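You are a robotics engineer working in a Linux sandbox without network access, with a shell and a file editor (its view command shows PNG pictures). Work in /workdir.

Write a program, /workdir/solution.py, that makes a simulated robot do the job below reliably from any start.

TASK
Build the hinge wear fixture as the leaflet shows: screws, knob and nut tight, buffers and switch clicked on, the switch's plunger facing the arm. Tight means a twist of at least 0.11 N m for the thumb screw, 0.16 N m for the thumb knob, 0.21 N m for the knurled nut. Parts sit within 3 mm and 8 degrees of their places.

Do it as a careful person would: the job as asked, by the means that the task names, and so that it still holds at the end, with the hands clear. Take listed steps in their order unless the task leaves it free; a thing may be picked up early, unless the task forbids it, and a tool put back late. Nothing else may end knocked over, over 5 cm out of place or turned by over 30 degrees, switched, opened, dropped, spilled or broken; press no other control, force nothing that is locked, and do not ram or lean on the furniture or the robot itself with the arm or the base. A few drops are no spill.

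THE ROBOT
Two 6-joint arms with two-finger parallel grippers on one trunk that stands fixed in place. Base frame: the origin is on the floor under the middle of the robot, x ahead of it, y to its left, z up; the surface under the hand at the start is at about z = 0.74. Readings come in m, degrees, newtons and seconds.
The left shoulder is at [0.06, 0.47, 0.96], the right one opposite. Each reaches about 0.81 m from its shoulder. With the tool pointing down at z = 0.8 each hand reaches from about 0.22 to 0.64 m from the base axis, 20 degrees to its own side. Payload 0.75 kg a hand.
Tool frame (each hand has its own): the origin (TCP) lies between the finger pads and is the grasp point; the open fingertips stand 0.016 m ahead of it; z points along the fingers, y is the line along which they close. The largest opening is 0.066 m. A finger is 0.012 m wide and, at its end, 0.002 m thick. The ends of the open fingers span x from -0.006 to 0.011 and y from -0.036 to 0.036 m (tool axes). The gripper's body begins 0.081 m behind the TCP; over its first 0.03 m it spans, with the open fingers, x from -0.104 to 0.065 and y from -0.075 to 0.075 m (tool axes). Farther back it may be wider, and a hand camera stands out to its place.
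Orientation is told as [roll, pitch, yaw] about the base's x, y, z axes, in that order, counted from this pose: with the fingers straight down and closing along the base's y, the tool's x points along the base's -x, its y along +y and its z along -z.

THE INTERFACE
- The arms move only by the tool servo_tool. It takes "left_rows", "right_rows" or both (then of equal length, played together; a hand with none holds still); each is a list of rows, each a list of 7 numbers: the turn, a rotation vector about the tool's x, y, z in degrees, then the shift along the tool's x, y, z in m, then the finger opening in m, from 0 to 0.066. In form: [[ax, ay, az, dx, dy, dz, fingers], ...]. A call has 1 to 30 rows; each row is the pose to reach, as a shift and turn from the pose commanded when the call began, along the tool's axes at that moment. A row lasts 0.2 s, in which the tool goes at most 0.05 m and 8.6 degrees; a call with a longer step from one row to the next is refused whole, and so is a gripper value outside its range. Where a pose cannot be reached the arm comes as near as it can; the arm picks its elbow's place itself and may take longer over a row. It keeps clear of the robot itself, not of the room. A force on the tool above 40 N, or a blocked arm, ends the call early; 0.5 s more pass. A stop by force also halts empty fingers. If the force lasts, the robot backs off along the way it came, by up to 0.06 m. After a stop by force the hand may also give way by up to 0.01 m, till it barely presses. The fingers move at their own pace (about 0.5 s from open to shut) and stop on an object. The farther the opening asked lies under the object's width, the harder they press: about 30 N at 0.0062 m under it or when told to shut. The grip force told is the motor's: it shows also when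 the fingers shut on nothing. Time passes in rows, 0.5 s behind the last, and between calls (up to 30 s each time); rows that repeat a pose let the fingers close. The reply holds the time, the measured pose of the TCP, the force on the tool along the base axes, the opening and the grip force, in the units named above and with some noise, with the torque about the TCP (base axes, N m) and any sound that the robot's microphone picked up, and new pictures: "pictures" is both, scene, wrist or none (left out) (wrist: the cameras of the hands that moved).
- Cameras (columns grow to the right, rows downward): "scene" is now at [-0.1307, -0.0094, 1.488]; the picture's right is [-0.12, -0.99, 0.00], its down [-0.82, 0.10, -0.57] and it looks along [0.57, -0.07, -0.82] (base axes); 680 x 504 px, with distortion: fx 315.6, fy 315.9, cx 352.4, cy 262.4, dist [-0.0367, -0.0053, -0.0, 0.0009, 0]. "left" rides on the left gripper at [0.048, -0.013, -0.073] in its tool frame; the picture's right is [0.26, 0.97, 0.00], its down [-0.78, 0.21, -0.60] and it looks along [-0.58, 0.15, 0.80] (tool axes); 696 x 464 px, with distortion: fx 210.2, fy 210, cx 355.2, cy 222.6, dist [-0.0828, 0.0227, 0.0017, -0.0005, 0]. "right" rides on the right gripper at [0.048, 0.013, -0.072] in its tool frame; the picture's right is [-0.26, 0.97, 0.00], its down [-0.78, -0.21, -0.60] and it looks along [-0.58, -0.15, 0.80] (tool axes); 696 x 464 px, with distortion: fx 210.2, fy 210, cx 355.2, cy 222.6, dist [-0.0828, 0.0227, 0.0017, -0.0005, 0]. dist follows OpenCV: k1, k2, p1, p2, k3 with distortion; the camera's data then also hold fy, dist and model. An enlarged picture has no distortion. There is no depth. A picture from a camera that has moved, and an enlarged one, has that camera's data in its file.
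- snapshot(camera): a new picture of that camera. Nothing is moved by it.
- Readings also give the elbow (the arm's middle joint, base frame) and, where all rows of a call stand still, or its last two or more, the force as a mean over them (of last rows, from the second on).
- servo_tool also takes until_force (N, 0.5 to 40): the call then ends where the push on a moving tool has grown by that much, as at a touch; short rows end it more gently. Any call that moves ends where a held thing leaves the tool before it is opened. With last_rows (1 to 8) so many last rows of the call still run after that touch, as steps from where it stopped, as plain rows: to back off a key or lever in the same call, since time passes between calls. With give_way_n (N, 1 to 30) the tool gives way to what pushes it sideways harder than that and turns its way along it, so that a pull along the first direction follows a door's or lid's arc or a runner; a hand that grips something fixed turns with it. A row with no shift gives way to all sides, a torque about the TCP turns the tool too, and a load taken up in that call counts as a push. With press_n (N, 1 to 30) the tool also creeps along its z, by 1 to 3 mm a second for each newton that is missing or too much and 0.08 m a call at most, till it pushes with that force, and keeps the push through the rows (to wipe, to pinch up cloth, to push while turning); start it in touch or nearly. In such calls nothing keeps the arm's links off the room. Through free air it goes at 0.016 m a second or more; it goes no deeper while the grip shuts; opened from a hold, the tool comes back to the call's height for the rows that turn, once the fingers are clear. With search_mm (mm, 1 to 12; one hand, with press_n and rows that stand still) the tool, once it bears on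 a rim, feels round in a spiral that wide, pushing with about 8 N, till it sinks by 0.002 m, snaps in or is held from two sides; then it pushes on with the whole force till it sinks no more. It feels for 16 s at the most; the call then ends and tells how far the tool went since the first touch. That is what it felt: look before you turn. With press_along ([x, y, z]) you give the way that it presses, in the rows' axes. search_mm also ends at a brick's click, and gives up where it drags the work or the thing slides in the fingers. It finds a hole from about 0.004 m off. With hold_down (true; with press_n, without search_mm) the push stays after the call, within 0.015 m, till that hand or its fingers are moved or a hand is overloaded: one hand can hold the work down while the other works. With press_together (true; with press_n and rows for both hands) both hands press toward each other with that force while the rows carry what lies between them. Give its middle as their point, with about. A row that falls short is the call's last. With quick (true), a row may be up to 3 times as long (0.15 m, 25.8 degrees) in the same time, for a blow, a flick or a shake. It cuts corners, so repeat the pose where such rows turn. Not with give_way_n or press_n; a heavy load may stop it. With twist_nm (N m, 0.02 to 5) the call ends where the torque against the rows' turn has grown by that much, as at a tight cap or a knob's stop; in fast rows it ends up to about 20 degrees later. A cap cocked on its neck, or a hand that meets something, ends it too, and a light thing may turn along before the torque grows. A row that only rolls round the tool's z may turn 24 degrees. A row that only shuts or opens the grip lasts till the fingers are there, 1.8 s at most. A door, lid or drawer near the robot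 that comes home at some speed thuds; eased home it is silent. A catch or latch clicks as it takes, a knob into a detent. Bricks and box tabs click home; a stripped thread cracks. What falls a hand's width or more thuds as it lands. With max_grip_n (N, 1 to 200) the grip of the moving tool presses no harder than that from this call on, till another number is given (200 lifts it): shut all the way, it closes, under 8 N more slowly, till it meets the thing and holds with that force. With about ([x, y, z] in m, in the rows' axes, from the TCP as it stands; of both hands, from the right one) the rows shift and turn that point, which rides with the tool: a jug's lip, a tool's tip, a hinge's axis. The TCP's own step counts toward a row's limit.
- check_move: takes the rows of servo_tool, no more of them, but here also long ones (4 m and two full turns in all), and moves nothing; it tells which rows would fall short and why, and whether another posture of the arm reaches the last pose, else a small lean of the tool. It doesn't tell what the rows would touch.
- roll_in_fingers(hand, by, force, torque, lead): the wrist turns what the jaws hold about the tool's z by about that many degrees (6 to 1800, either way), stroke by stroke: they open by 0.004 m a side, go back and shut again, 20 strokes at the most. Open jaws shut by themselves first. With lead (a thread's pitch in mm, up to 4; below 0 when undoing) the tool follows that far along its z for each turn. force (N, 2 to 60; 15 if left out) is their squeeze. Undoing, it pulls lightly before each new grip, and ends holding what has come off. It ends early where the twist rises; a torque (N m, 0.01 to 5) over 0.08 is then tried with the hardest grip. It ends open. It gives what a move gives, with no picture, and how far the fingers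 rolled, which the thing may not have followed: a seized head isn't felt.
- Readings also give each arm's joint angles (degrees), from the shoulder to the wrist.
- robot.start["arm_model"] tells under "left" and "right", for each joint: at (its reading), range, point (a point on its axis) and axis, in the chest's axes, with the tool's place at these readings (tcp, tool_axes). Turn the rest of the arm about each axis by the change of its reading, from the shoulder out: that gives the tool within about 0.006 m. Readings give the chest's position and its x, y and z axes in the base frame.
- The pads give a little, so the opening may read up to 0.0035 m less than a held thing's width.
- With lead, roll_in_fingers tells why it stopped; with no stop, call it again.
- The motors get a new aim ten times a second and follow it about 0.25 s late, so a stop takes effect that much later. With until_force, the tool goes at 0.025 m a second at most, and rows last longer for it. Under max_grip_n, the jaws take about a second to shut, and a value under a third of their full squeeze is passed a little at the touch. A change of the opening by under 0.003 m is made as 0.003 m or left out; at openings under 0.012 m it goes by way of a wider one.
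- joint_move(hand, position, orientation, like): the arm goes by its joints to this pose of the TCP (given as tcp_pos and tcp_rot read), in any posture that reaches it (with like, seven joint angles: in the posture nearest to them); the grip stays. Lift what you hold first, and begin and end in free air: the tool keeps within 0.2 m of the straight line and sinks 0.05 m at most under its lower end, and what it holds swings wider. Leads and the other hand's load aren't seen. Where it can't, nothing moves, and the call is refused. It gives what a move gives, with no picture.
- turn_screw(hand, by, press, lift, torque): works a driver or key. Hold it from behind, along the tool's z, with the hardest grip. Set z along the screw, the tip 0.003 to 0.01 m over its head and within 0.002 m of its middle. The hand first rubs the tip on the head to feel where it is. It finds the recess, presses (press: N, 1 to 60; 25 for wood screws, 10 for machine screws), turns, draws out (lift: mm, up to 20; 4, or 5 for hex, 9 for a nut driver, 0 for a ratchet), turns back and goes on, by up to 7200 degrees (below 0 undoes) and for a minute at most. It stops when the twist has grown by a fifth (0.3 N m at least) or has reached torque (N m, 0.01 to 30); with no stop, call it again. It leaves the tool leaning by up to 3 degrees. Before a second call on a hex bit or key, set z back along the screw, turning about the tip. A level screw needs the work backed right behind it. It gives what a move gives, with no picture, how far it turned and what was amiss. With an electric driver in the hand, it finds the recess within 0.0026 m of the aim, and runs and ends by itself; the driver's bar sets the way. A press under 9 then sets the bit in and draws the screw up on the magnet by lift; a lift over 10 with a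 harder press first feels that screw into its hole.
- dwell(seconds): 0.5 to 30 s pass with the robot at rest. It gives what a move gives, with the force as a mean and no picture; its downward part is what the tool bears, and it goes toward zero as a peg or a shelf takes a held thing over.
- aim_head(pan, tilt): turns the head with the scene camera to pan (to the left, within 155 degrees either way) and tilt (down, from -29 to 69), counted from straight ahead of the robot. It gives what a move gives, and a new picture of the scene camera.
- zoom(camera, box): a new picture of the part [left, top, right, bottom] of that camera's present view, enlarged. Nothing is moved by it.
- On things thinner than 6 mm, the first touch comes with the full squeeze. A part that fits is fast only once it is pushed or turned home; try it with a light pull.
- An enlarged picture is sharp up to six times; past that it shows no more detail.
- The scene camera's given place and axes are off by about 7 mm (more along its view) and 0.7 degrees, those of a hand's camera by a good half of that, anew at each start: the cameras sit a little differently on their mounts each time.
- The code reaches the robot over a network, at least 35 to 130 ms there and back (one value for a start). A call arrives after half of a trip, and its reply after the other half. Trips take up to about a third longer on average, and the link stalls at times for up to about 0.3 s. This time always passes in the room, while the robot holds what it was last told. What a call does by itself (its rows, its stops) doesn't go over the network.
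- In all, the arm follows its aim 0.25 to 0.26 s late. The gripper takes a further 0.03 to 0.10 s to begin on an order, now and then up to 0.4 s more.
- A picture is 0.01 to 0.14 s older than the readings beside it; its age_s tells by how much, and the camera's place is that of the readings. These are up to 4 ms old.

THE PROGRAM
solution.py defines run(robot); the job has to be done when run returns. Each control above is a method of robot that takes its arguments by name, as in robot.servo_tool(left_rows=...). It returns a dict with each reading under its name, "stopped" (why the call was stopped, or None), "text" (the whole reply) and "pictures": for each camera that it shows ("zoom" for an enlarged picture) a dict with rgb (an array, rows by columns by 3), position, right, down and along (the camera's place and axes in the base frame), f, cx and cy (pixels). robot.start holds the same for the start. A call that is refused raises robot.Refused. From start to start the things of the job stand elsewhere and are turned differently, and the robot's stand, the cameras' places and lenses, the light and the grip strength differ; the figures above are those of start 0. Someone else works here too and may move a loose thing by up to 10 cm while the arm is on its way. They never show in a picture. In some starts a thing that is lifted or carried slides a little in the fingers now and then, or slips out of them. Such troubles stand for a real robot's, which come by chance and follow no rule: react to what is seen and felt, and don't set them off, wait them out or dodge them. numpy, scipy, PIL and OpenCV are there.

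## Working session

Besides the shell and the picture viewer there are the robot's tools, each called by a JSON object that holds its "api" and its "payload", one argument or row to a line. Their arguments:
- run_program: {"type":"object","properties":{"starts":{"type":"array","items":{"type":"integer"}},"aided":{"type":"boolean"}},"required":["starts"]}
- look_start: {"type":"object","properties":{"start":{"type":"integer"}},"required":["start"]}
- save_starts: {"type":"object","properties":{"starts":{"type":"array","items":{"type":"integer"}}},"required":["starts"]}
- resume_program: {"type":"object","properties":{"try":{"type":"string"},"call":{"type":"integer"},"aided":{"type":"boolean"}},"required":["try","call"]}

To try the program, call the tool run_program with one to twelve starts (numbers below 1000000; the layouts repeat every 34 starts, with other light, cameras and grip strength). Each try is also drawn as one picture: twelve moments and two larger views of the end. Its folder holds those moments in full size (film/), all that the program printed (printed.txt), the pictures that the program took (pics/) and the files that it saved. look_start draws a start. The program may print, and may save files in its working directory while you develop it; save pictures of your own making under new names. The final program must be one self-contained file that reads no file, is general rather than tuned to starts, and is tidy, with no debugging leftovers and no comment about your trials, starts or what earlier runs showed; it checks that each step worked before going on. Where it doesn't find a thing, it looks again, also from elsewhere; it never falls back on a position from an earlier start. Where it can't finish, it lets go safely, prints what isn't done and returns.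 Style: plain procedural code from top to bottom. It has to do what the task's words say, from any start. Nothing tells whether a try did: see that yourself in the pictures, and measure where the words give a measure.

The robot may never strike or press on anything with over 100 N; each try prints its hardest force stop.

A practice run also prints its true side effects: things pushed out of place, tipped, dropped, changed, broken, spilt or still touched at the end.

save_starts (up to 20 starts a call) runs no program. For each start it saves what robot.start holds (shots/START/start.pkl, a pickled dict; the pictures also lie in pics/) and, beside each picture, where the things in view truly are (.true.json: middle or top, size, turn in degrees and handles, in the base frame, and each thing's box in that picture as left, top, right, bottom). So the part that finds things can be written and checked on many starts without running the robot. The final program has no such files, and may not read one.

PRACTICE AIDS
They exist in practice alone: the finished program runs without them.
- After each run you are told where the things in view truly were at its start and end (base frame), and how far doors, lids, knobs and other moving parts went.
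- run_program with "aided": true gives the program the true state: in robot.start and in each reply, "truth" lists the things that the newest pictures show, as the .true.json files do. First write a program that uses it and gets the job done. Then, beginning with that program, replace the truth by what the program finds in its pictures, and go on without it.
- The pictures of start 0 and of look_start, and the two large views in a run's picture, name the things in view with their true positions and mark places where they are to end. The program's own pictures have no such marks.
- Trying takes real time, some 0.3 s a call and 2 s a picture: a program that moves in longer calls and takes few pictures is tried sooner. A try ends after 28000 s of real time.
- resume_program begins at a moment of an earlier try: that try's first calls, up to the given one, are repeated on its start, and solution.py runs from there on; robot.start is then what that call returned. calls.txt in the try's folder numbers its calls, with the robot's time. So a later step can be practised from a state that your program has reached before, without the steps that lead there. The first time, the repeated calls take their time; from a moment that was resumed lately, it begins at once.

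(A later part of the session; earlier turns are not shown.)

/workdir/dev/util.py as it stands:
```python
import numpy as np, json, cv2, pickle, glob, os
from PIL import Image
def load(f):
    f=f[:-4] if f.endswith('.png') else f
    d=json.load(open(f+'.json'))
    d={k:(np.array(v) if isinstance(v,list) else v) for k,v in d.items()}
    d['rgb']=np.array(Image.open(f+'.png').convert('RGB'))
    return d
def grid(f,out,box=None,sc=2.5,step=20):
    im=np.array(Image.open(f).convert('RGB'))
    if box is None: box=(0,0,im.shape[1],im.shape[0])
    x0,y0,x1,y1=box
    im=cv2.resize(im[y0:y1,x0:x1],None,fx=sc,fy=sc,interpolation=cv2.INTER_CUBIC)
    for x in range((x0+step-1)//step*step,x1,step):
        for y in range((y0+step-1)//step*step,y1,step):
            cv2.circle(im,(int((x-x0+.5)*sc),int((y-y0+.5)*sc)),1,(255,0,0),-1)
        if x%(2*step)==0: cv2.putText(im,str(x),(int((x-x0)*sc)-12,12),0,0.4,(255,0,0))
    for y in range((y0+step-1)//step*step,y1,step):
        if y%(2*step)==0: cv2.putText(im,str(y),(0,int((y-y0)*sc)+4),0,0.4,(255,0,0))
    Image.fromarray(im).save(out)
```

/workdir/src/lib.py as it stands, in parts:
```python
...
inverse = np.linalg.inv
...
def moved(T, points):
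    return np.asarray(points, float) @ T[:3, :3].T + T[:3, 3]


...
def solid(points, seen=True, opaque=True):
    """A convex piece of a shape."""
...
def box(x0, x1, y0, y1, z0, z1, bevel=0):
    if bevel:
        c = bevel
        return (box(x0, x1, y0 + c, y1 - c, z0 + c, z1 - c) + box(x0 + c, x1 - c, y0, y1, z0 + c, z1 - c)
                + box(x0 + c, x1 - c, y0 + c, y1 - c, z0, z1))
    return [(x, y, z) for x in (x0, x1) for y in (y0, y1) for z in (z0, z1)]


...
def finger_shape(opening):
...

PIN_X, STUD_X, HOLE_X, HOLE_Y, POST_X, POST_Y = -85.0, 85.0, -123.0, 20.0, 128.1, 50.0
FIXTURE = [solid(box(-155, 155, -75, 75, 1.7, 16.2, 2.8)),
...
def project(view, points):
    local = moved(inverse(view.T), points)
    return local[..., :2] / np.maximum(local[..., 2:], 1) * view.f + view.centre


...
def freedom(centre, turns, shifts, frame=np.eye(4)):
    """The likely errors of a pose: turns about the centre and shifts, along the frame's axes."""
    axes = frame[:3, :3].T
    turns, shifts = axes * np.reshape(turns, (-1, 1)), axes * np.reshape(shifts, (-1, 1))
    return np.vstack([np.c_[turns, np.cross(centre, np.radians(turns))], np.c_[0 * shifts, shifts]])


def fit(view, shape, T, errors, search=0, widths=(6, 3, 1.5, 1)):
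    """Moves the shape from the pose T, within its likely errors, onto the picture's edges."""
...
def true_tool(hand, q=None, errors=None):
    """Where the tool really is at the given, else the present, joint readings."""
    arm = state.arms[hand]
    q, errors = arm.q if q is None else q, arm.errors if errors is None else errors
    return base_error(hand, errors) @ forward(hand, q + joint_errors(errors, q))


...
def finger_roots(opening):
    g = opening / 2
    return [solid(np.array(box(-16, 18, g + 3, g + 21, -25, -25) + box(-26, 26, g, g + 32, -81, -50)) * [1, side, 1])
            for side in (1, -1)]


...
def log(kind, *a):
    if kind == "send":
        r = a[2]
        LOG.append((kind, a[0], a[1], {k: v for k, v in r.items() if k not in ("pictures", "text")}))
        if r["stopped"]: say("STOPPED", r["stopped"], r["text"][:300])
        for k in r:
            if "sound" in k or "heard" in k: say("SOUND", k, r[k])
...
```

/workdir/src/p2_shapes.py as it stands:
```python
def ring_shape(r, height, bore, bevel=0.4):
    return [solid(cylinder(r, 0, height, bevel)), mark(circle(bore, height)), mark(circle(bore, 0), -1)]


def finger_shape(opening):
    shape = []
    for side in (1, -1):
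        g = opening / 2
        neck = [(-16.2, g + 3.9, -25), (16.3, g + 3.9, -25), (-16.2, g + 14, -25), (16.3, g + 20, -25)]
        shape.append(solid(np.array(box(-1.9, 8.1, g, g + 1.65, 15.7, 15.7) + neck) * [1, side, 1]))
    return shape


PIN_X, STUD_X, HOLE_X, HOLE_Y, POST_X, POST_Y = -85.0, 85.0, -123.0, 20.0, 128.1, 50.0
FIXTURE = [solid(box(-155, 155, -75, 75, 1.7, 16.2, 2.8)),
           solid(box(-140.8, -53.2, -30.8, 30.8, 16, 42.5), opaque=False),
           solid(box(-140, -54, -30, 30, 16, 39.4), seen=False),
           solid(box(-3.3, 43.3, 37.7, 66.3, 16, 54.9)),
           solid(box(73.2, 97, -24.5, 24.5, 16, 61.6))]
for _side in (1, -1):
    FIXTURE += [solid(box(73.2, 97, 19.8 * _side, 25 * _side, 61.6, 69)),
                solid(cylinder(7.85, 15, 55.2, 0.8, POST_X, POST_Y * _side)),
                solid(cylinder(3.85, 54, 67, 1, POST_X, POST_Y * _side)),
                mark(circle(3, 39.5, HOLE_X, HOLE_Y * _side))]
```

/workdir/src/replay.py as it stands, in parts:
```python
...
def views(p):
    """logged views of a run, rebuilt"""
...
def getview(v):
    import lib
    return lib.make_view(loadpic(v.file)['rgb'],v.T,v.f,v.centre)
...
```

```bash
cd /workdir/src; cat build.py debug.py replay.py; cat ../vw.py; ls x*.py; cat ../dev/s1.py
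```

```text
import sys, glob, re, os
os.chdir('/workdir/src')
final = len(sys.argv) > 1 and sys.argv[1] == 'final'
files = sorted(glob.glob('p[0-9]*.py'))
text = ''.join(open(f).read() for f in files)
if final:
    text = ''.join(re.sub(r'#F ', '', l) for l in text.splitlines(True) if not l.rstrip().endswith('#D'))
    open('/workdir/solution.py', 'w').write(text.rstrip() + '\n')
else:
    text += '\n\n' + open('debug.py').read()
    open('/workdir/src/lib.py', 'w').write(text)
    if len(sys.argv) > 1:
        text += open(sys.argv[1]).read() + '''

def run(robot):
    try:
        experiment(Counted(robot))
    except Exception:
        import traceback; say(traceback.format_exc()); print(traceback.format_exc()[-600:])
    finally:
        say("end"); dump()
'''
        open('/workdir/solution.py', 'w').write(text)
import pickle, time, sys
from PIL import Image
np.set_printoptions(precision=2, suppress=True, linewidth=220)
LOG = []
TEXT = []
VIEWS = {}
T0 = time.time()
state.shown = 0
def say(*a):
    TEXT.append(f"[{getattr(state,'calls',0)}|{time.time()-T0:.0f}s] " + " ".join(str(x) for x in a))
def log(kind, *a):
    if kind == "send":
        r = a[2]
        LOG.append((kind, a[0], a[1], {k: v for k, v in r.items() if k not in ("pictures", "text")}))
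        if r["stopped"]: say("STOPPED", r["stopped"], r["text"][:300])
        for k in r:
            if "sound" in k or "heard" in k: say("SOUND", k, r[k])
def drawn(view, *founds):
    im = view.rgb.copy()
    for found in founds:
        if found is not None and found.count:
            for u, w in zip(project(view, found.edges.points), found.weights):
                cv2.circle(im, tuple(int(a) for a in u * 16), 14, (0, 255, 0) if w > 0.5 else (255, 0, 0), -1, cv2.LINE_AA, 4)
    return im
def show(name, view, *founds):
    im = drawn(view, *founds)
    text = f"{getattr(state,'calls',0)} {name} " + " ".join(f"{f.support:.2f}/{f.count}" for f in founds if f is not None)
    cv2.putText(im, text, (4, 20), 0, 0.7, (255, 0, 255), 2)
    state.shown += 1
    VIEWS[state.shown] = cv2.imencode(".jpg", im[..., ::-1], [1, 85])[1]
    say("view", state.shown, text)
    LOG.append(("view", name, state.calls, view.T, view.f, view.centre, [f and f.T for f in founds], {h: (a.q, a.gap) for h, a in state.arms.items()}))
class Counted:
    def __init__(self, robot):
        self.robot, self.start, self.Refused = robot, robot.start, robot.Refused
        state.calls = getattr(state, "calls", 0)
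    def __getattr__(self, name):
        def call(**k):
            r = getattr(self.robot, name)(**k)
            state.calls += 1
            if "truth" in r and r["truth"]: state.truth = r["truth"]
            return r
        return call
def checkpoint(name):
    keep = {k: v for k, v in vars(state).items() if k not in ("robot", "reply", "raw")}
    pickle.dump(keep, open(f"ck_{state.calls}.pkl", "wb"))
    say("checkpoint", name, state.calls)
    dump()
def restore(robot, path):
    vars(state).update(pickle.load(open(path, "rb")))
    state.robot = robot
    if "left_tcp_pos" in robot.start: take_readings(robot.start)
def dump():
    pickle.dump(VIEWS, open("views.pkl", "wb"))
    pickle.dump(LOG, open("log.pkl", "wb")); open("say.txt", "w").write("\n".join(TEXT) + "\n")
def truth_pose(name, k=0):
    t = [t for t in state.truth if t["name"] == name][k]
    return shift(t["centre"][0] * 1000, t["centre"][1] * 1000, t["foot_top_z"][0] * 1000 - 740) @ turn("z", t["yaw"])


import pickle, glob, json, os, sys
import numpy as np
from PIL import Image
def loadpic(f):
    f=f[:-4]; d=json.load(open(f+'.json')); d={k:(np.array(v) if isinstance(v,list) else v) for k,v in d.items()}
    d['rgb']=np.array(Image.open(f+'.png').convert('RGB')); return d
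def rundir(p): return sorted(glob.glob('/workdir/runs/'+p+'*'))[-1]
def views(p):
    """logged views of a run, rebuilt"""
    import lib
    d=rundir(p); L=pickle.load(open(d+'/log.pkl','rb')); out=[]
    fs=sorted(glob.glob(d+'/pics/*zoom.png'),key=lambda f:int(os.path.basename(f).split('_')[0]))
    Z=[int(x.split()[0]) for x in open(d+'/calls.txt') if x.split()[3:4]==['zoom']]
    for l in L:
        if l[0]=='view':
            c=fs[:len(fs)-sum(z>l[2] for z in Z)]
            out.append(lib.Record(name=l[1],call=l[2],file=c[-1],T=l[3],f=l[4],centre=l[5],found=l[6],arms=l[7]))
    return out
def getview(v):
    import lib
    return lib.make_view(loadpic(v.file)['rgb'],v.T,v.f,v.centre)
def refine(items,model,P,keys,rounds=(3,2,1.5,1.2,1,1),prior=2.0):
    """items: list of [view,T,errors]"""
    import lib
    P=dict(P)
    for s in rounds:
        m=model(P); D=[]
        for k in keys:
            m2=model(dict(P,**{k:P[k]+0.01})); D.append([(b.points-a.points)/0.01 for a,b in zip(m,m2)])
        H=np.eye(len(keys))/prior**2; g=np.zeros(len(keys)); rs=[]; F=[]
        for it in items:
            f=lib.fit(it[0],m,it[1],it[2],0,(s*1.5,s)); F.append(f)
            if not f.count: continue
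            k,ia,ib=f.raw[:,6:9].astype(int).T; fr=f.raw[:,9:10]; gg=f.edges.slopes@f.T[:3,:3]
            A=np.zeros((len(k),len(keys)))
            for j in range(len(keys)):
                for kk in np.unique(k):
                    q=k==kk; d=D[j][kk]; A[q,j]=((d[ia[q]]*(1-fr[q])+d[ib[q]]*fr[q])*gg[q]).sum(1)
            W=f.weights/(4*s*s); J=f.J
            Hp=(J*W[:,None]).T@J+np.eye(J.shape[1]); C=(A*W[:,None]).T@J
            H+=(A*W[:,None]).T@A-C@np.linalg.solve(Hp,C.T); g+=(A*W[:,None]).T@f.r; rs.append(f.r[f.weights>0.5])
        d=np.linalg.solve(H,g)
        for k,x in zip(keys,d): P[k]=round(float(P[k]+x),2)
    sd=np.sqrt(np.diag(np.linalg.inv(H)))
    print('rms',np.concatenate(rs).std().round(3),' '.join(f'{k}={P[k]}({s:.2f})' for k,s in zip(keys,sd)))
    return P,F
import sys,pickle,cv2,numpy as np,glob
# vw.py rundir cols scale ids(1-5,7)
d=glob.glob('/workdir/runs/'+sys.argv[1]+'*')[-1]; V=pickle.load(open(d+'/views.pkl','rb')); cols=int(sys.argv[2]); sc=float(sys.argv[3]); ids=[]
for a in sys.argv[4].split(','):
    b=[int(x) for x in a.split('-')]; ids+=range(b[0],b[-1]+1)
ims=[]
for i in ids:
    if i not in V: continue
    m=cv2.resize(cv2.imdecode(V[i],1),None,fx=sc,fy=sc,interpolation=cv2.INTER_AREA); cv2.putText(m,str(i),(3,m.shape[0]-5),0,0.6,(0,255,255),2); ims.append(m)
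w=max(m.shape[1] for m in ims);h=max(m.shape[0] for m in ims); W=np.zeros((h*((len(ims)+cols-1)//cols),w*cols,3),np.uint8)
for i,m in enumerate(ims): W[i//cols*h:i//cols*h+m.shape[0],i%cols*w:i%cols*w+m.shape[1]]=m
cv2.imwrite('/tmp/m.png',W)
x1.py
x2.py
from util import *
from vis0 import *
def pano(tiles):
    eye=tiles[0]['position']; f=(eye[2]-0.74)*1000
    R=np.array([[0,-1,0],[-1,0,0],[0,0,-1.]]).T
    c=np.array([760-eye[1]*1000,880-eye[0]*1000]); K=np.array([[f,0,c[0]],[0,f,c[1]],[0,0,1]])
    acc=np.zeros((740,1520,3),np.float32); wt=np.zeros((740,1520),np.float32)
    for p in tiles:
        Rp=np.stack([p['right'],p['down'],p['along']],1); Kp=np.array([[p['f'],0,p['cx']],[0,p['f'],p['cy']],[0,0,1]])
        H=K@R.T@Rp@np.linalg.inv(Kp); h,w=p['rgb'].shape[:2]
        m=np.minimum.outer(np.minimum(np.arange(h),np.arange(h)[::-1]),np.minimum(np.arange(w),np.arange(w)[::-1])).astype(np.float32)
        m=cv2.warpPerspective(m,H,(1520,740)); acc+=cv2.warpPerspective(p['rgb'],H,(1520,740),flags=cv2.INTER_CUBIC)*m[...,None]; wt+=m
    return (acc/np.maximum(wt,1e-6)[...,None]).astype(np.uint8)
N=[0,1,2,3,4,5,7,8,12,13,17,18]
if __name__=='__main__':
    ims=[]
    for n in N:
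        T=[load(f) for f in sorted(glob.glob(f'../runs/008_start{n}/pics/*zoom.png'))]
        im=pano(T); Image.fromarray(im).save(f'/tmp/pano{n}.png'); print(n,T[0]['rgb'].shape,T[0]['f'],T[0]['position'],np.median(im[300:500,200:1300].reshape(-1,3),0))
        im=cv2.resize(im,None,fx=.43,fy=.43,interpolation=cv2.INTER_AREA); cv2.putText(im,str(n),(5,20),0,0.7,(255,0,0),2); ims.append(im)
    Image.fromarray(np.vstack([np.hstack(ims[i:i+3]) for i in (0,3,6,9)])).save('/tmp/m.png')
```

```bash
cd /workdir/src; cat x1.py; echo ------; cat x2.py; echo -----; cat ../dev/vis0.py; ls ../start0/pics; cat ../shots/0/pics/000_scene.true.json | head -c 3000
```

```text
def experiment(robot):
    start_up(robot)
    take_readings(robot.aim_head(pan=0, tilt=55))
    state.fixture = truth_pose("hinge fixture")
    state.fixture[2,3]=0
    calibrate()
    say(state.fixture[:3,3], heading(state.fixture[:3,0]))
    for h,a in state.arms.items(): say(h,len(a.sightings),a.errors)
    say(state.calres.std(), state.calres[51:].reshape(-1,6))
    checkpoint("calibrated")
------
def look_from(hand, target, side, tilt, spin, dist, off=-0.17):
    T = tool_poses(heading(target - SHOULDER[hand]) + side, tilt, spin)
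    T[:3, 3] = target - T[:3, :3] @ (state.arms[hand].mount[:3, 3] + dist * np.array([off, 0, 0.985]))
    return T
def experiment(robot):
    restore(robot, "/workdir/runs/011_start0/ck_52.pkl")
    out = []
    for hand, p in (("left", [450, 75, 150]), ("right", [420, -130, 120])):
        p = np.array(p, float); arm = state.arms[hand]
        T = shift(*p) @ tool_poses(heading(p - SHOULDER[hand]), 0, 20)
        goal = joints_for(hand, T); up = joints_for(hand, shift(0, 0, 12) @ T)
        way = np.where(abs(goal - up) > 0.2, np.sign(goal - up), 1); run = np.maximum(abs(goal - up), [0.5, 1, 1, 1, 1, 1]) * way
        say(hand, goal, goal - up)
        travel(hand, [joints_for(hand, shift(0, 0, 60) @ T)])
        for n in (2, 8):
            corr = np.zeros(6)
            for k in range(12):
                back = goal - run - droop(goal) - way * friction(goal)
                a = goal - run - droop(goal) + way * friction(goal) + corr
                rows = (spaced(hand, [back], 0.8)) + [back] + list(np.linspace(a, a + run, n + 1))[1:] + [a + run]
                send({hand: rows})
                e = arm.q - goal; d = true_tool(hand)[:3, 3] - p
                say(n, k, e, d, corr)
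                if k >= 3: corr -= e * 0.8
        q0 = arm.q
        take_readings(robot.dwell(seconds=3)); say("creep", arm.q - q0)
        for k in range(1, 13):
            g = joints_for(hand, shift(0, 0, -2 * k) @ T)
            send({hand: [g - droop(g) + way * friction(g) + corr]})
            say("down", k, arm.q - g, true_tool(hand)[:3, 3] - p)
        travel(hand, [joints_for(hand, shift(0, 0, 60) @ T), parking(hand)])
    hand = "left"
    for name, target, views in (("bracket", [715, 290, 40], [(0, 40, 150, 170), (0, 50, 0, 200), (15, 45, 90, 180), (-10, 45, -90, 190), (0, 55, -150, 170)]),
                                ("arm", [347, 59, 20], [(0, 0, 0, 220), (0, 30, 90, 210), (40, 30, -90, 210), (-30, 35, 150, 200)]),
                                ("stud", [378, -20, 45], [(0, 40, 90, 150), (0, 40, 150, 150), (20, 50, -90, 170)]),
                                ("rack", [385, 310, 10], [(0, 0, 0, 220), (60, 25, 90, 200), (-60, 25, -90, 200), (150, 20, 150, 200), (0, 20, 150, 190)])):
        for v in views:
            T = look_from(hand, np.array(target, float), *v); q = joints_for(hand, T)
            if not comfortable(q) or T[2, 3] < 85: say("skip", name, v, q, T[:3, 3]); continue
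            travel(hand, [joints_for(hand, shift(-30, 0, 70) @ true_tool(hand)), joints_for(hand, shift(-30, 0, 70) @ T), q])
            s = {"bracket": 45, "arm": 90, "stud": 22, "rack": 90}[name]
            show(name, hand_view(hand, np.array(box(-s, s, -s, s, -30, 30)) + target, 5))
    travel(hand, [joints_for(hand, shift(-30, 0, 70) @ true_tool(hand)), parking(hand)])
    for gap, spin in ((66, 0), (66, 90), (20, 0), (20, 90), (20, -80)):
        T = shift(300, -20, 290) @ tool_poses(-115, 55, spin); q = joints_for(hand, T); say(q)
        state.arms[hand].opening = gap
        travel(hand, [q])
        p = robot.start["pictures"].get("scene") or robot.snapshot(camera="scene")["pictures"]["scene"]
        c = project(make_view(p["rgb"], told_pose(p), p["f"], (p["cx"], p["cy"])), moved(T, [0, 0, -80]))
        show("gripper", zoomed("scene", [c[0] - 95, c[1] - 70, c[0] + 95, c[1] + 70]))
    travel(hand, [parking(hand)])
-----
import numpy as np, cv2
from scipy.spatial import ConvexHull
from scipy.spatial.transform import Rotation as Rot
def pose(R=np.eye(3),p=(0,0,0)):
    T=np.eye(4); T[:3,:3]=R; T[:3,3]=p; return T
def inv(T): return pose(T[:3,:3].T,-T[:3,:3].T@T[:3,3])
def apply(T,X): return np.asarray(X)@T[:3,:3].T+T[:3,3]
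def turn(axis,deg): return Rot.from_euler(axis,deg,degrees=True).as_matrix()
def piece(v,flat=False):
    v=np.asarray(v,float)/1000
    h=ConvexHull(v)
    E=[]
    for f,(s,nb) in enumerate(zip(h.simplices,h.neighbors)):
        for k in range(3):
            if nb[k]>f and h.equations[f,:3]@h.equations[nb[k],:3]<1-1e-9:
                E.append((s[(k+1)%3],s[(k+2)%3],f,nb[k]))
    return dict(v=v,eq=h.equations,planes=np.unique(h.equations.round(7),axis=0),edges=np.array(E),mid=v.mean(0))
def boxv(x0,x1,y0,y1,z0,z1,c=0):
    if c==0: return [(x,y,z) for x in (x0,x1) for y in (y0,y1) for z in (z0,z1)]
    return boxv(x0,x1,y0+c,y1-c,z0+c,z1-c)+boxv(x0+c,x1-c,y0,y1,z0+c,z1-c)+boxv(x0+c,x1-c,y0+c,y1-c,z0,z1)
def ring(r,z,x=0,y=0,n=32):
    a=np.arange(n)*2*np.pi/n
    return np.c_[x+r*np.cos(a),y+r*np.sin(a),np.full(n,z)]
def cylv(r,z0,z1,c=0,x=0,y=0):
    L=[(r,z0),(r,z1)] if c==0 else [(r-c,z0),(r,z0+c),(r,z1-c),(r-c,z1)]
    return np.vstack([ring(a,b,x,y) for a,b in L])
def mark(v,normal=(0,0,1)):
    v=np.asarray(v,float)/1000
    return dict(v=v,normal=np.array(normal,float),mid=v.mean(0))
def hidden(pieces,eye,X,margin=-0.0002):
    out=np.zeros(len(X),bool)
    for p in pieces:
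        if 'planes' not in p: continue
        n,d=p['planes'][:,:3],p['planes'][:,3]-margin
        a=n@eye+d; b=X@n.T+d
        with np.errstate(divide='ignore',invalid='ignore'):
            s=a/(a-b)
        t0=np.where((a>0),np.where(b<0,s,2),0).max(1)
        t1=np.where((a<=0)&(b>0),s,1).min(1)
        out|=t0<t1
    return out
def outline(model,eye,step):
    out=[]
    for k,p in enumerate(model):
        if 'edges' in p:
            front=p['eq'][:,:3]@eye+p['eq'][:,3]>0
            e=p['edges']; e=e[front[e[:,2]]!=front[e[:,3]]]
            ia,ib=e[:,0],e[:,1]
        elif (eye-p['mid'])@p['normal']>0.2*np.linalg.norm(eye-p['mid']):
            ia=np.arange(len(p['v'])); ib=np.roll(ia,-1)
        else: continue
        a,b=p['v'][ia],p['v'][ib]
        m=np.cross(a-eye,b-eye); L=np.linalg.norm(m,axis=1)
        m=m/L[:,None]*np.sign(m@(eye-p['mid']))[:,None]
        L=L/np.linalg.norm(a-eye,axis=1)/np.linalg.norm(b-eye,axis=1)
        c=np.cumsum(L); s=np.arange(step/2,c[-1],step)
        i=np.searchsorted(c,s); fr=1-(c[i]-s)/L[i]
        out.append(np.c_[a[i]+(b[i]-a[i])*fr[:,None],m[i],np.full(len(i),k),ia[i],ib[i],fr])
    out=np.vstack(out)
    return out[~hidden(model,eye,out[:,:3])]
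def view(p):
    R=np.stack([p['right'],p['down'],p['along']],1); u,_,vt=np.linalg.svd(R)
    g=cv2.GaussianBlur(p['rgb'].astype(np.float32),(0,0),0.8)
    lum=g.mean(2)
    feat=np.dstack([lum,1.0*(g[...,0]-g[...,2]),1.2*(g[...,1]-(g[...,0]+g[...,2])/2)])
    return dict(T=pose(u@vt,p['position']),f=p['f'],c=np.array([p['cx'],p['cy']]),rgb=p['rgb'],feat=feat)
def pix(v,Xc): return Xc[...,:2]/Xc[...,2:]*v['f']+v['c']
def twist(x):
    return pose(Rot.from_rotvec(x[:3]).as_matrix(),x[3:])
def profiles(v,uv,n,reach):
    s=np.arange(-reach-1,reach+2)
    t=np.c_[-n[:,1],n[:,0]]
    acc=0
    for k in (-2,0,2):
        q=(uv[:,None]+n[:,None]*s[None,:,None]+k*t[:,None]).astype(np.float32)
        acc=acc+cv2.remap(v['feat'],q[...,0],q[...,1],cv2.INTER_LINEAR,borderMode=cv2.BORDER_REPLICATE)/3
    return acc
def measure(v,model,M,reach,blockers=(),step=5):
    """M: object in camera frame"""
    eye=inv(M)[:3,3]
    S=outline(model,eye,step/v['f'])
    Xc=apply(M,S[:,:3]); uv=pix(v,Xc); h,w=v['rgb'].shape[:2]
    ok=(Xc[:,2]>0.01)&(uv[:,0]>3)&(uv[:,0]<w-4)&(uv[:,1]>3)&(uv[:,1]<h-4)
    for mod,B,mg in blockers:
        Bi=inv(B); ok[ok]&=~hidden(mod,Bi[:3,3],apply(Bi,Xc[ok]),mg)
    S,uv=S[ok],uv[ok]
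    n=(S[:,3:6]@M[:3,:3].T)[:,:2]; n/=np.linalg.norm(n,axis=1)[:,None]
    if len(S)==0: return S,uv,n,np.zeros((0,2*reach+1))
    P=profiles(v,uv,n,reach)
    G=np.linalg.norm(P[:,2:]-P[:,:-2],axis=2)/(P[:,:,0].mean(1)[:,None]+40)
    return S,uv,n,G
def peaks(G):
    r=G.shape[1]//2
    a,b,c=G[:,:-2],G[:,1:-1],G[:,2:]
    pk=(b>a)&(b>=c)&(b>0.04)
    off=np.arange(-r+1,r)+0.5*(a-c)/np.minimum(a-2*b+c,-1e-9)*pk
    return off,np.where(pk,b,0)
def fit(v,model,M,basis,reach=30,blockers=(),sched=(8,4,2,1.2,1)):
    """basis: k x 6 twists in camera frame, 1 sigma each"""
    x=np.zeros(len(basis)); M0=M
    def jac(S,n,M):
        Xc=apply(M,S[:,:3])
        d=np.cross(basis[None,:,:3],Xc[:,None])+basis[None,:,3:]
        g=np.c_[n,-(n*Xc[:,:2]).sum(1)/Xc[:,2]]*(v['f']/Xc[:,2:])
        return np.einsum('nk,njk->nj',g,d)
    if reach:
        S,uv,n,G=measure(v,model,M,reach,blockers)
        G=np.minimum(G,0.25); G=cv2.GaussianBlur(cv2.dilate(G,np.ones((1,5))),(7,1),2)
        g=np.arange(-reach*0.7,reach*0.7+1,2); D=np.stack(np.meshgrid(g,g),-1).reshape(-1,2)
        idx=np.clip(np.rint(D@n.T).astype(int)+reach,0,2*reach)
        best=D[G[np.arange(len(n)),idx].sum(1).argmax()]
        J=jac(S,n,M); x=np.linalg.solve(J.T@J/100+np.eye(len(x)),J.T@(n@best)/100)
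        M=twist(x@basis)@M
    for s in sched:
        S,uv,n,G=measure(v,model,M,int(3*s+2),blockers)
        off,st=peaks(G); J=jac(S,n,M); dx=np.zeros(len(x))
        for it in range(4):
            e=off-(J@dx)[:,None]
            w=np.minimum(st,0.3)*np.exp(-0.5*(e/s)**2)
            tot=w.sum(1); wt=tot/(tot+0.05); r=(w*off).sum(1)/(tot+1e-9)
            W=wt/(s*s*4)
            H=(J*W[:,None]).T@J+np.eye(len(x))
            dx=np.linalg.solve(H,(J*W[:,None]).T@r-x)
        x=x+dx; M=twist(dx@basis)@M
    return M,dict(S=S,uv=uv,n=n,r=r-J@dx,wt=wt,J=J,x=x,cov=np.linalg.inv(H),good=float((wt>0.5).mean()))
def free(c,sr,st):
    B=[np.r_[a*sr,np.cross(c,a*sr)] for a in np.eye(3)]+[np.r_[0,0,0,a*st] for a in np.eye(3)]
    return np.array(B)
def draw(v,info,sc=1.5):
    im=cv2.resize(v['rgb'],None,fx=sc,fy=sc,interpolation=cv2.INTER_CUBIC)
    for u,w in zip(info['uv'],info['wt']):
        cv2.circle(im,tuple(int(a) for a in ((u+.5)*sc-.5)*16),12,(0,255,0) if w>0.5 else (255,0,0),-1,cv2.LINE_AA,4)
    return im
000_left.json
000_left.png
000_right.json
000_right.png
000_scene.json
000_scene.png
{"time_s": 0.0, "things": [{"name": "hinge fixture", "centre": [0.505, 0.0, 0.775], "size": [0.31, 0.15, 0.069], "yaw": -90.0, "tilt": 0, "foot_top_z": [0.74, 0.809], "box": [272, 199, 375, 253]}, {"name": "pin bracket", "centre": [0.723, 0.274, 0.782], "size": [0.08, 0.054, 0.085], "yaw": 116.0, "tilt": 0, "foot_top_z": [0.74, 0.825], "box": [228, 178, 246, 199]}, {"name": "thrust washer", "centre": [0.37, 0.395, 0.758], "size": [0.026, 0.026, 0.004], "yaw": -90.0, "tilt": 0, "foot_top_z": [0.756, 0.76], "box": [180, 272, 190, 280]}, {"name": "thrust bearing", "centre": [0.426, 0.203, 0.755], "size": [0.028, 0.028, 0.014], "yaw": -131.0, "tilt": 0, "foot_top_z": [0.748, 0.762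], "box": [250, 248, 261, 259]}, {"name": "door arm", "centre": [0.347, 0.059, 0.772], "size": [0.21, 0.034, 0.065], "yaw": -68.0, "tilt": 0, "foot_top_z": [0.74, 0.805], "box": [268, 250, 342, 294]}, {"name": "flanged bush", "centre": [0.31, 0.323, 0.749], "size": [0.024, 0.024, 0.019], "yaw": -44.0, "tilt": 0, "foot_top_z": [0.74, 0.758], "box": [203, 288, 213, 298]}, {"name": "spacer sleeve", "centre": [0.36, 0.469, 0.75], "size": [0.018, 0.018, 0.02], "yaw": 175.0, "tilt": 0, "foot_top_z": [0.74, 0.76], "box": [153, 278, 163, 288]}, {"name": "top washer", "centre": [0.37, 0.335, 0.758], "size": [0.022, 0.022, 0.004], "yaw": -90.0, "tilt": 0, "foot_top_z": [0.756, 0.76], "box": [202, 270, 211, 278]}, {"name": "black load disc", "centre": [0.499, -0.228, 0.746], "size": [0.056, 0.056, 0.012], "yaw": -46.0, "tilt": 0, "foot_top_z": [0.74, 0.752], "box": [386, 215, 404, 232]}, {"name": "silver load disc", "centre": [0.471, -0.461, 0.746], "size": [0.046, 0.046, 0.012], "yaw": -124.0, "tilt": 0, "foot_top_z": [0.74, 0.752], "box": [461, 217, 477, 231]}, {"name": "gold load disc", "centre": [0.32, -0.371, 0.746], "size": [0.036, 0.036, 0.012], "yaw": 136.0, "tilt": 0, "foot_top_z": [0.74, 0.752], "box": [449, 260, 462, 272]}, {"name": "thumb screw", "centre": [0.498, 0.379, 0.749], "size": [0.019, 0.019, 0.028], "yaw": 20.0, "tilt": 90, "foot_top_z": [0.74, 0.759], "box": [195, 238, 203, 246]}, {"name": "thumb screw", "centre": [0.301, 0.249, 0.749], "size": [0.019, 0.019, 0.028], "yaw": -125.0, "tilt": 90, "foot_top_z": [0.74, 0.759], "box": [230, 288, 241, 297]}, {"name": "thumb knob", "centre": [0.316, 0.196, 0.748], "size": [0.032, 0.032, 0.016], "yaw": 75.0, "tilt": 0, "foot_top_z": [0.74, 0.756], "box": [250, 281, 262, 293]}, {"name": "knurled nut", "centre": [0.319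, -0.123, 0.748], "size": [0.028, 0.028, 0.016], "yaw": -90.0, "tilt": 0, "foot_top_z": [0.74, 0.756], "box": [366, 269, 376, 279]}, {"name": "count switch", "centre": [0.444, -0.362, 0.753], "size": [0.04, 0.032, 0.027], "yaw": 4.0, "tilt": 0, "foot_top_z": [0.74, 0.767], "box": [434, 224, 447, 239]}]}
```

```bash
cd /workdir/dev; python s1.py >/dev/null; ls /tmp/pano*; python - <<'E'
import pickle
L=pickle.load(open('/workdir/runs/008_start0/log.pkl','rb'))
for e in L:
    try:
        t=e[2][2]['truth']
    except Exception as x:
        print(type(e), len(e), e[0]); continue
    print(e[0],len(t))
for x in t: print({k:v for k,v in x.items() if k!='box'})
E
```

```text
/tmp/pano0.png
/tmp/pano1.png
/tmp/pano12.png
/tmp/pano13.png
/tmp/pano17.png
/tmp/pano18.png
/tmp/pano2.png
/tmp/pano3.png
/tmp/pano4.png
/tmp/pano5.png
/tmp/pano7.png
/tmp/pano8.png
<class 'tuple'> 5 joint_move
<class 'tuple'> 5 joint_move
<class 'tuple'> 5 aim_head
<class 'tuple'> 5 zoom
<class 'tuple'> 5 zoom
<class 'tuple'> 5 zoom
<class 'tuple'> 5 zoom
<class 'tuple'> 5 zoom
<class 'tuple'> 5 zoom
<class 'tuple'> 5 zoom
<class 'tuple'> 5 zoomTraceback (most recent call last):
  File "<stdin>", line 9, in <module>
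NameError: name 't' is not defined
```

```bash
cd /workdir/dev; python - <<'E'
import pickle
L=pickle.load(open('/workdir/runs/008_start0/log.pkl','rb'))
e=L[2]
for x in e: print(str(x)[:300])
print(L[3][1])
for x in e[2]['truth'] if isinstance(e[2],dict) and 'truth' in e[2] else []: print({k:v for k,v in x.items() if k!='box'})
E
```

```text
aim_head
{'pan': 0, 'tilt': 55}
{'stopped': None, 'text': 'time: 5.2\nleft_tcp_pos: [0.3013, 0.4994, 1.0456]\nleft_tcp_rot: [0.0, 0.8, 0.0]\nleft_force: [6.0, 1.0, 0.9]\nleft_wrist_torque: [0.04, -0.21, 0.01]\nleft_finger_gap: 0.066\nleft_finger_force: 0.0\nleft_joint angles: [-6.9, -21.4, 0.0, 114.3, -0.1, 87.9, -7.0]\nleft_elbow
{'scene': {'position': array([-1.2980e-01, -1.0000e-04,  1.4883e+00]), 'right': array([-8.e-04, -1.e+00,  0.e+00]), 'down': array([-8.191e-01,  7.000e-04, -5.736e-01]), 'along': array([ 5.736e-01, -5.000e-04, -8.191e-01]), 'f': 315.6, 'cx': 352.4, 'cy': 262.4, 'fy': 315.9, 'dist': array([-0.0367, -0
1.2038815021514893
{'camera': 'scene', 'box': [41.99379079448022, 156.95573736713328, 206.05463859658119, 256.6203131592986]}
{'name': 'hinge fixture', 'centre': [0.505, 0.0, 0.775], 'size': [0.31, 0.15, 0.069], 'yaw': -90.0, 'tilt': 0, 'foot_top_z': [0.74, 0.809]}
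{'name': 'pin bracket', 'centre': [0.723, 0.274, 0.782], 'size': [0.08, 0.054, 0.085], 'yaw': 116.0, 'tilt': 0, 'foot_top_z': [0.74, 0.825]}
{'name': 'thrust washer', 'centre': [0.37, 0.395, 0.758], 'size': [0.026, 0.026, 0.004], 'yaw': -90.0, 'tilt': 0, 'foot_top_z': [0.756, 0.76]}
{'name': 'thrust bearing', 'centre': [0.426, 0.203, 0.755], 'size': [0.028, 0.028, 0.014], 'yaw': -131.0, 'tilt': 0, 'foot_top_z': [0.748, 0.762]}
{'name': 'door arm', 'centre': [0.347, 0.059, 0.772], 'size': [0.21, 0.034, 0.065], 'yaw': -68.0, 'tilt': 0, 'foot_top_z': [0.74, 0.805]}
{'name': 'flanged bush', 'centre': [0.31, 0.323, 0.749], 'size': [0.024, 0.024, 0.019], 'yaw': -44.0, 'tilt': 0, 'foot_top_z': [0.74, 0.758]}
{'name': 'spacer sleeve', 'centre': [0.36, 0.469, 0.75], 'size': [0.018, 0.018, 0.02], 'yaw': 175.0, 'tilt': 0, 'foot_top_z': [0.74, 0.76]}
{'name': 'top washer', 'centre': [0.37, 0.335, 0.758], 'size': [0.022, 0.022, 0.004], 'yaw': -90.0, 'tilt': 0, 'foot_top_z': [0.756, 0.76]}
{'name': 'black load disc', 'centre': [0.499, -0.228, 0.746], 'size': [0.056, 0.056, 0.012], 'yaw': -46.0, 'tilt': 0, 'foot_top_z': [0.74, 0.752]}
{'name': 'silver load disc', 'centre': [0.471, -0.461, 0.746], 'size': [0.046, 0.046, 0.012], 'yaw': -124.0, 'tilt': 0, 'foot_top_z': [0.74, 0.752]}
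{'name': 'gold load disc', 'centre': [0.32, -0.371, 0.746], 'size': [0.036, 0.036, 0.012], 'yaw': 136.0, 'tilt': 0, 'foot_top_z': [0.74, 0.752]}
{'name': 'thumb screw', 'centre': [0.498, 0.379, 0.749], 'size': [0.019, 0.019, 0.028], 'yaw': 20.0, 'tilt': 90, 'foot_top_z': [0.74, 0.759]}
{'name': 'thumb screw', 'centre': [0.301, 0.249, 0.749], 'size': [0.019, 0.019, 0.028], 'yaw': -125.0, 'tilt': 90, 'foot_top_z': [0.74, 0.759]}
{'name': 'thumb knob', 'centre': [0.316, 0.196, 0.748], 'size': [0.032, 0.032, 0.016], 'yaw': 75.0, 'tilt': 0, 'foot_top_z': [0.74, 0.756]}
{'name': 'knurled nut', 'centre': [0.319, -0.123, 0.748], 'size': [0.028, 0.028, 0.016], 'yaw': -90.0, 'tilt': 0, 'foot_top_z': [0.74, 0.756]}
{'name': 'count switch', 'centre': [0.444, -0.362, 0.753], 'size': [0.04, 0.032, 0.027], 'yaw': 4.0, 'tilt': 0, 'foot_top_z': [0.74, 0.767]}
```

View /tmp/pano0.png

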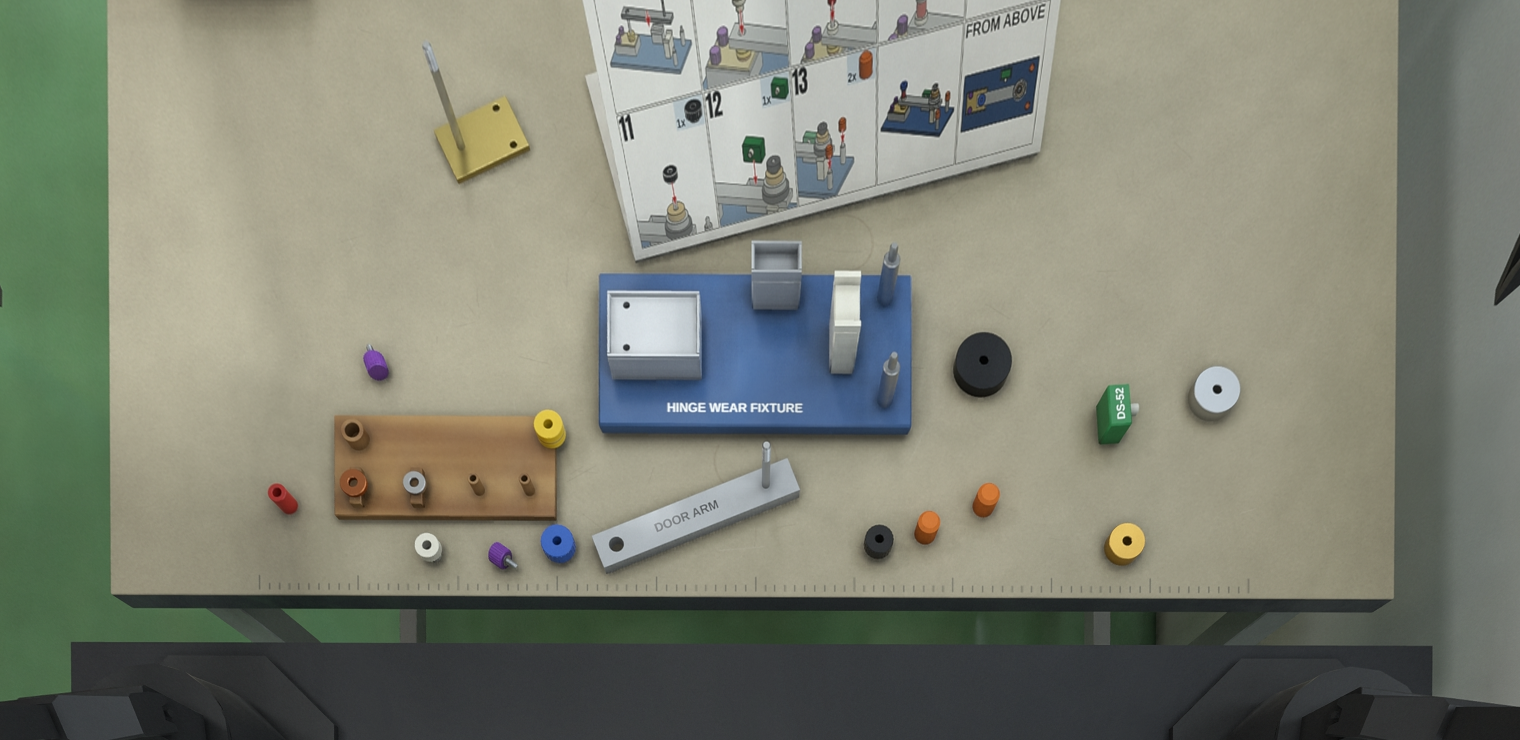

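View /tmp/m.png

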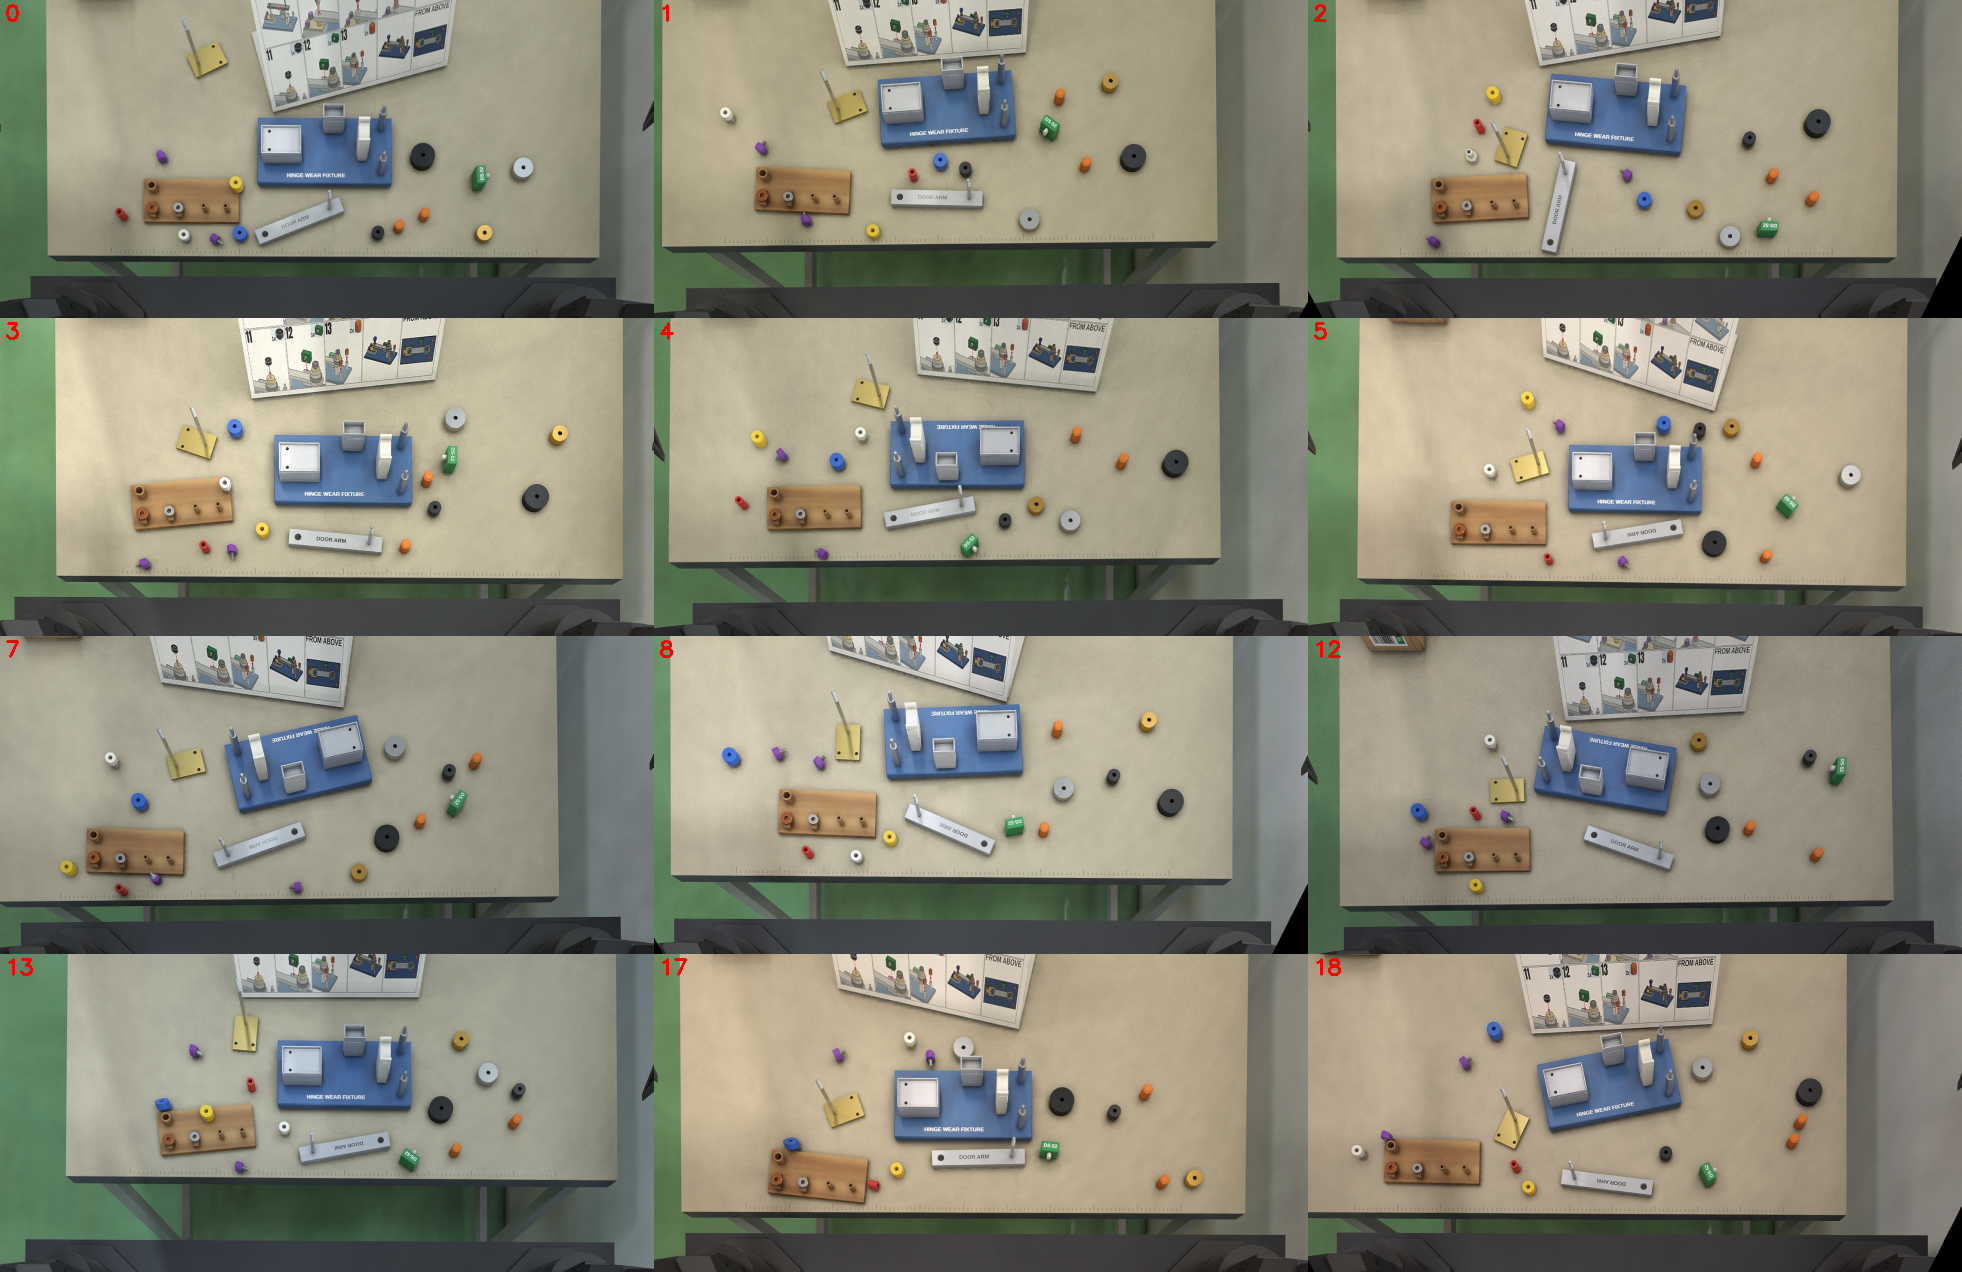

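```bash
cd /workdir/src; sed -i 's/PIN_X, STUD_X, HOLE_X, HOLE_Y, POST_X, POST_Y = -85.0/PIN_X, STUD_X, HOLE_X, HOLE_Y, POST_X, POST_Y = -75.0/' p2_shapes.py; python build.py; cat > /tmp/g.py <<'E'
import sys; sys.path.insert(0,'/workdir/src')
from lib import *; import lib, replay
ck=pickle.load(open('/workdir/runs/011_start0/ck_52.pkl','rb')); vars(state).update(ck)
V=[v for v in replay.views('012') if v.name=='gripper']
ims=[]
for v in V:
    view=replay.getview(v); q,gap=v.arms['left']; T=true_tool('left',q)
    sh=finger_shape(gap)
    f=fit(view,sh,T,freedom(T[:3,3],0.3,10),search=60,widths=(6,4,2,1)); T=f.T
    im=cv2.resize(view.rgb,None,fx=1.3,fy=1.3); im=(255*(im/255.)**0.55).astype(np.uint8)
    for p,c in zip(sh+finger_roots(gap)+[solid(box(-104,65,-75,75,-111,-81))],[(0,255,0)]*2+[(255,0,0)]*2+[(0,0,255)]):
        P=project(view,moved(T,p.points))*1.3
        for a,b,_,_ in p.edges: cv2.line(im,tuple(int(x) for x in P[a]),tuple(int(x) for x in P[b]),c,1,cv2.LINE_AA)
    print(gap,f.support,(inverse(T)@view.T)[:3,3]); ims.append(im)
Image.fromarray(np.vstack([np.hstack(ims[0:2]),np.hstack(ims[2:4])])).save('/tmp/m.png')
E
python /tmp/g.py
```

```text
66.0 0.6551724137931034 [-478.18 -397.83 -128.39]
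66.0 0.6853932584269663 [-404.07  468.56 -128.19]
19.7 0.632183908045977 [-470.74 -403.25 -127.42]
19.7 0.5975609756097561 [-397.61  465.55 -128.02]
19.7 0.6 [ 316.24 -529.12 -128.14]
```

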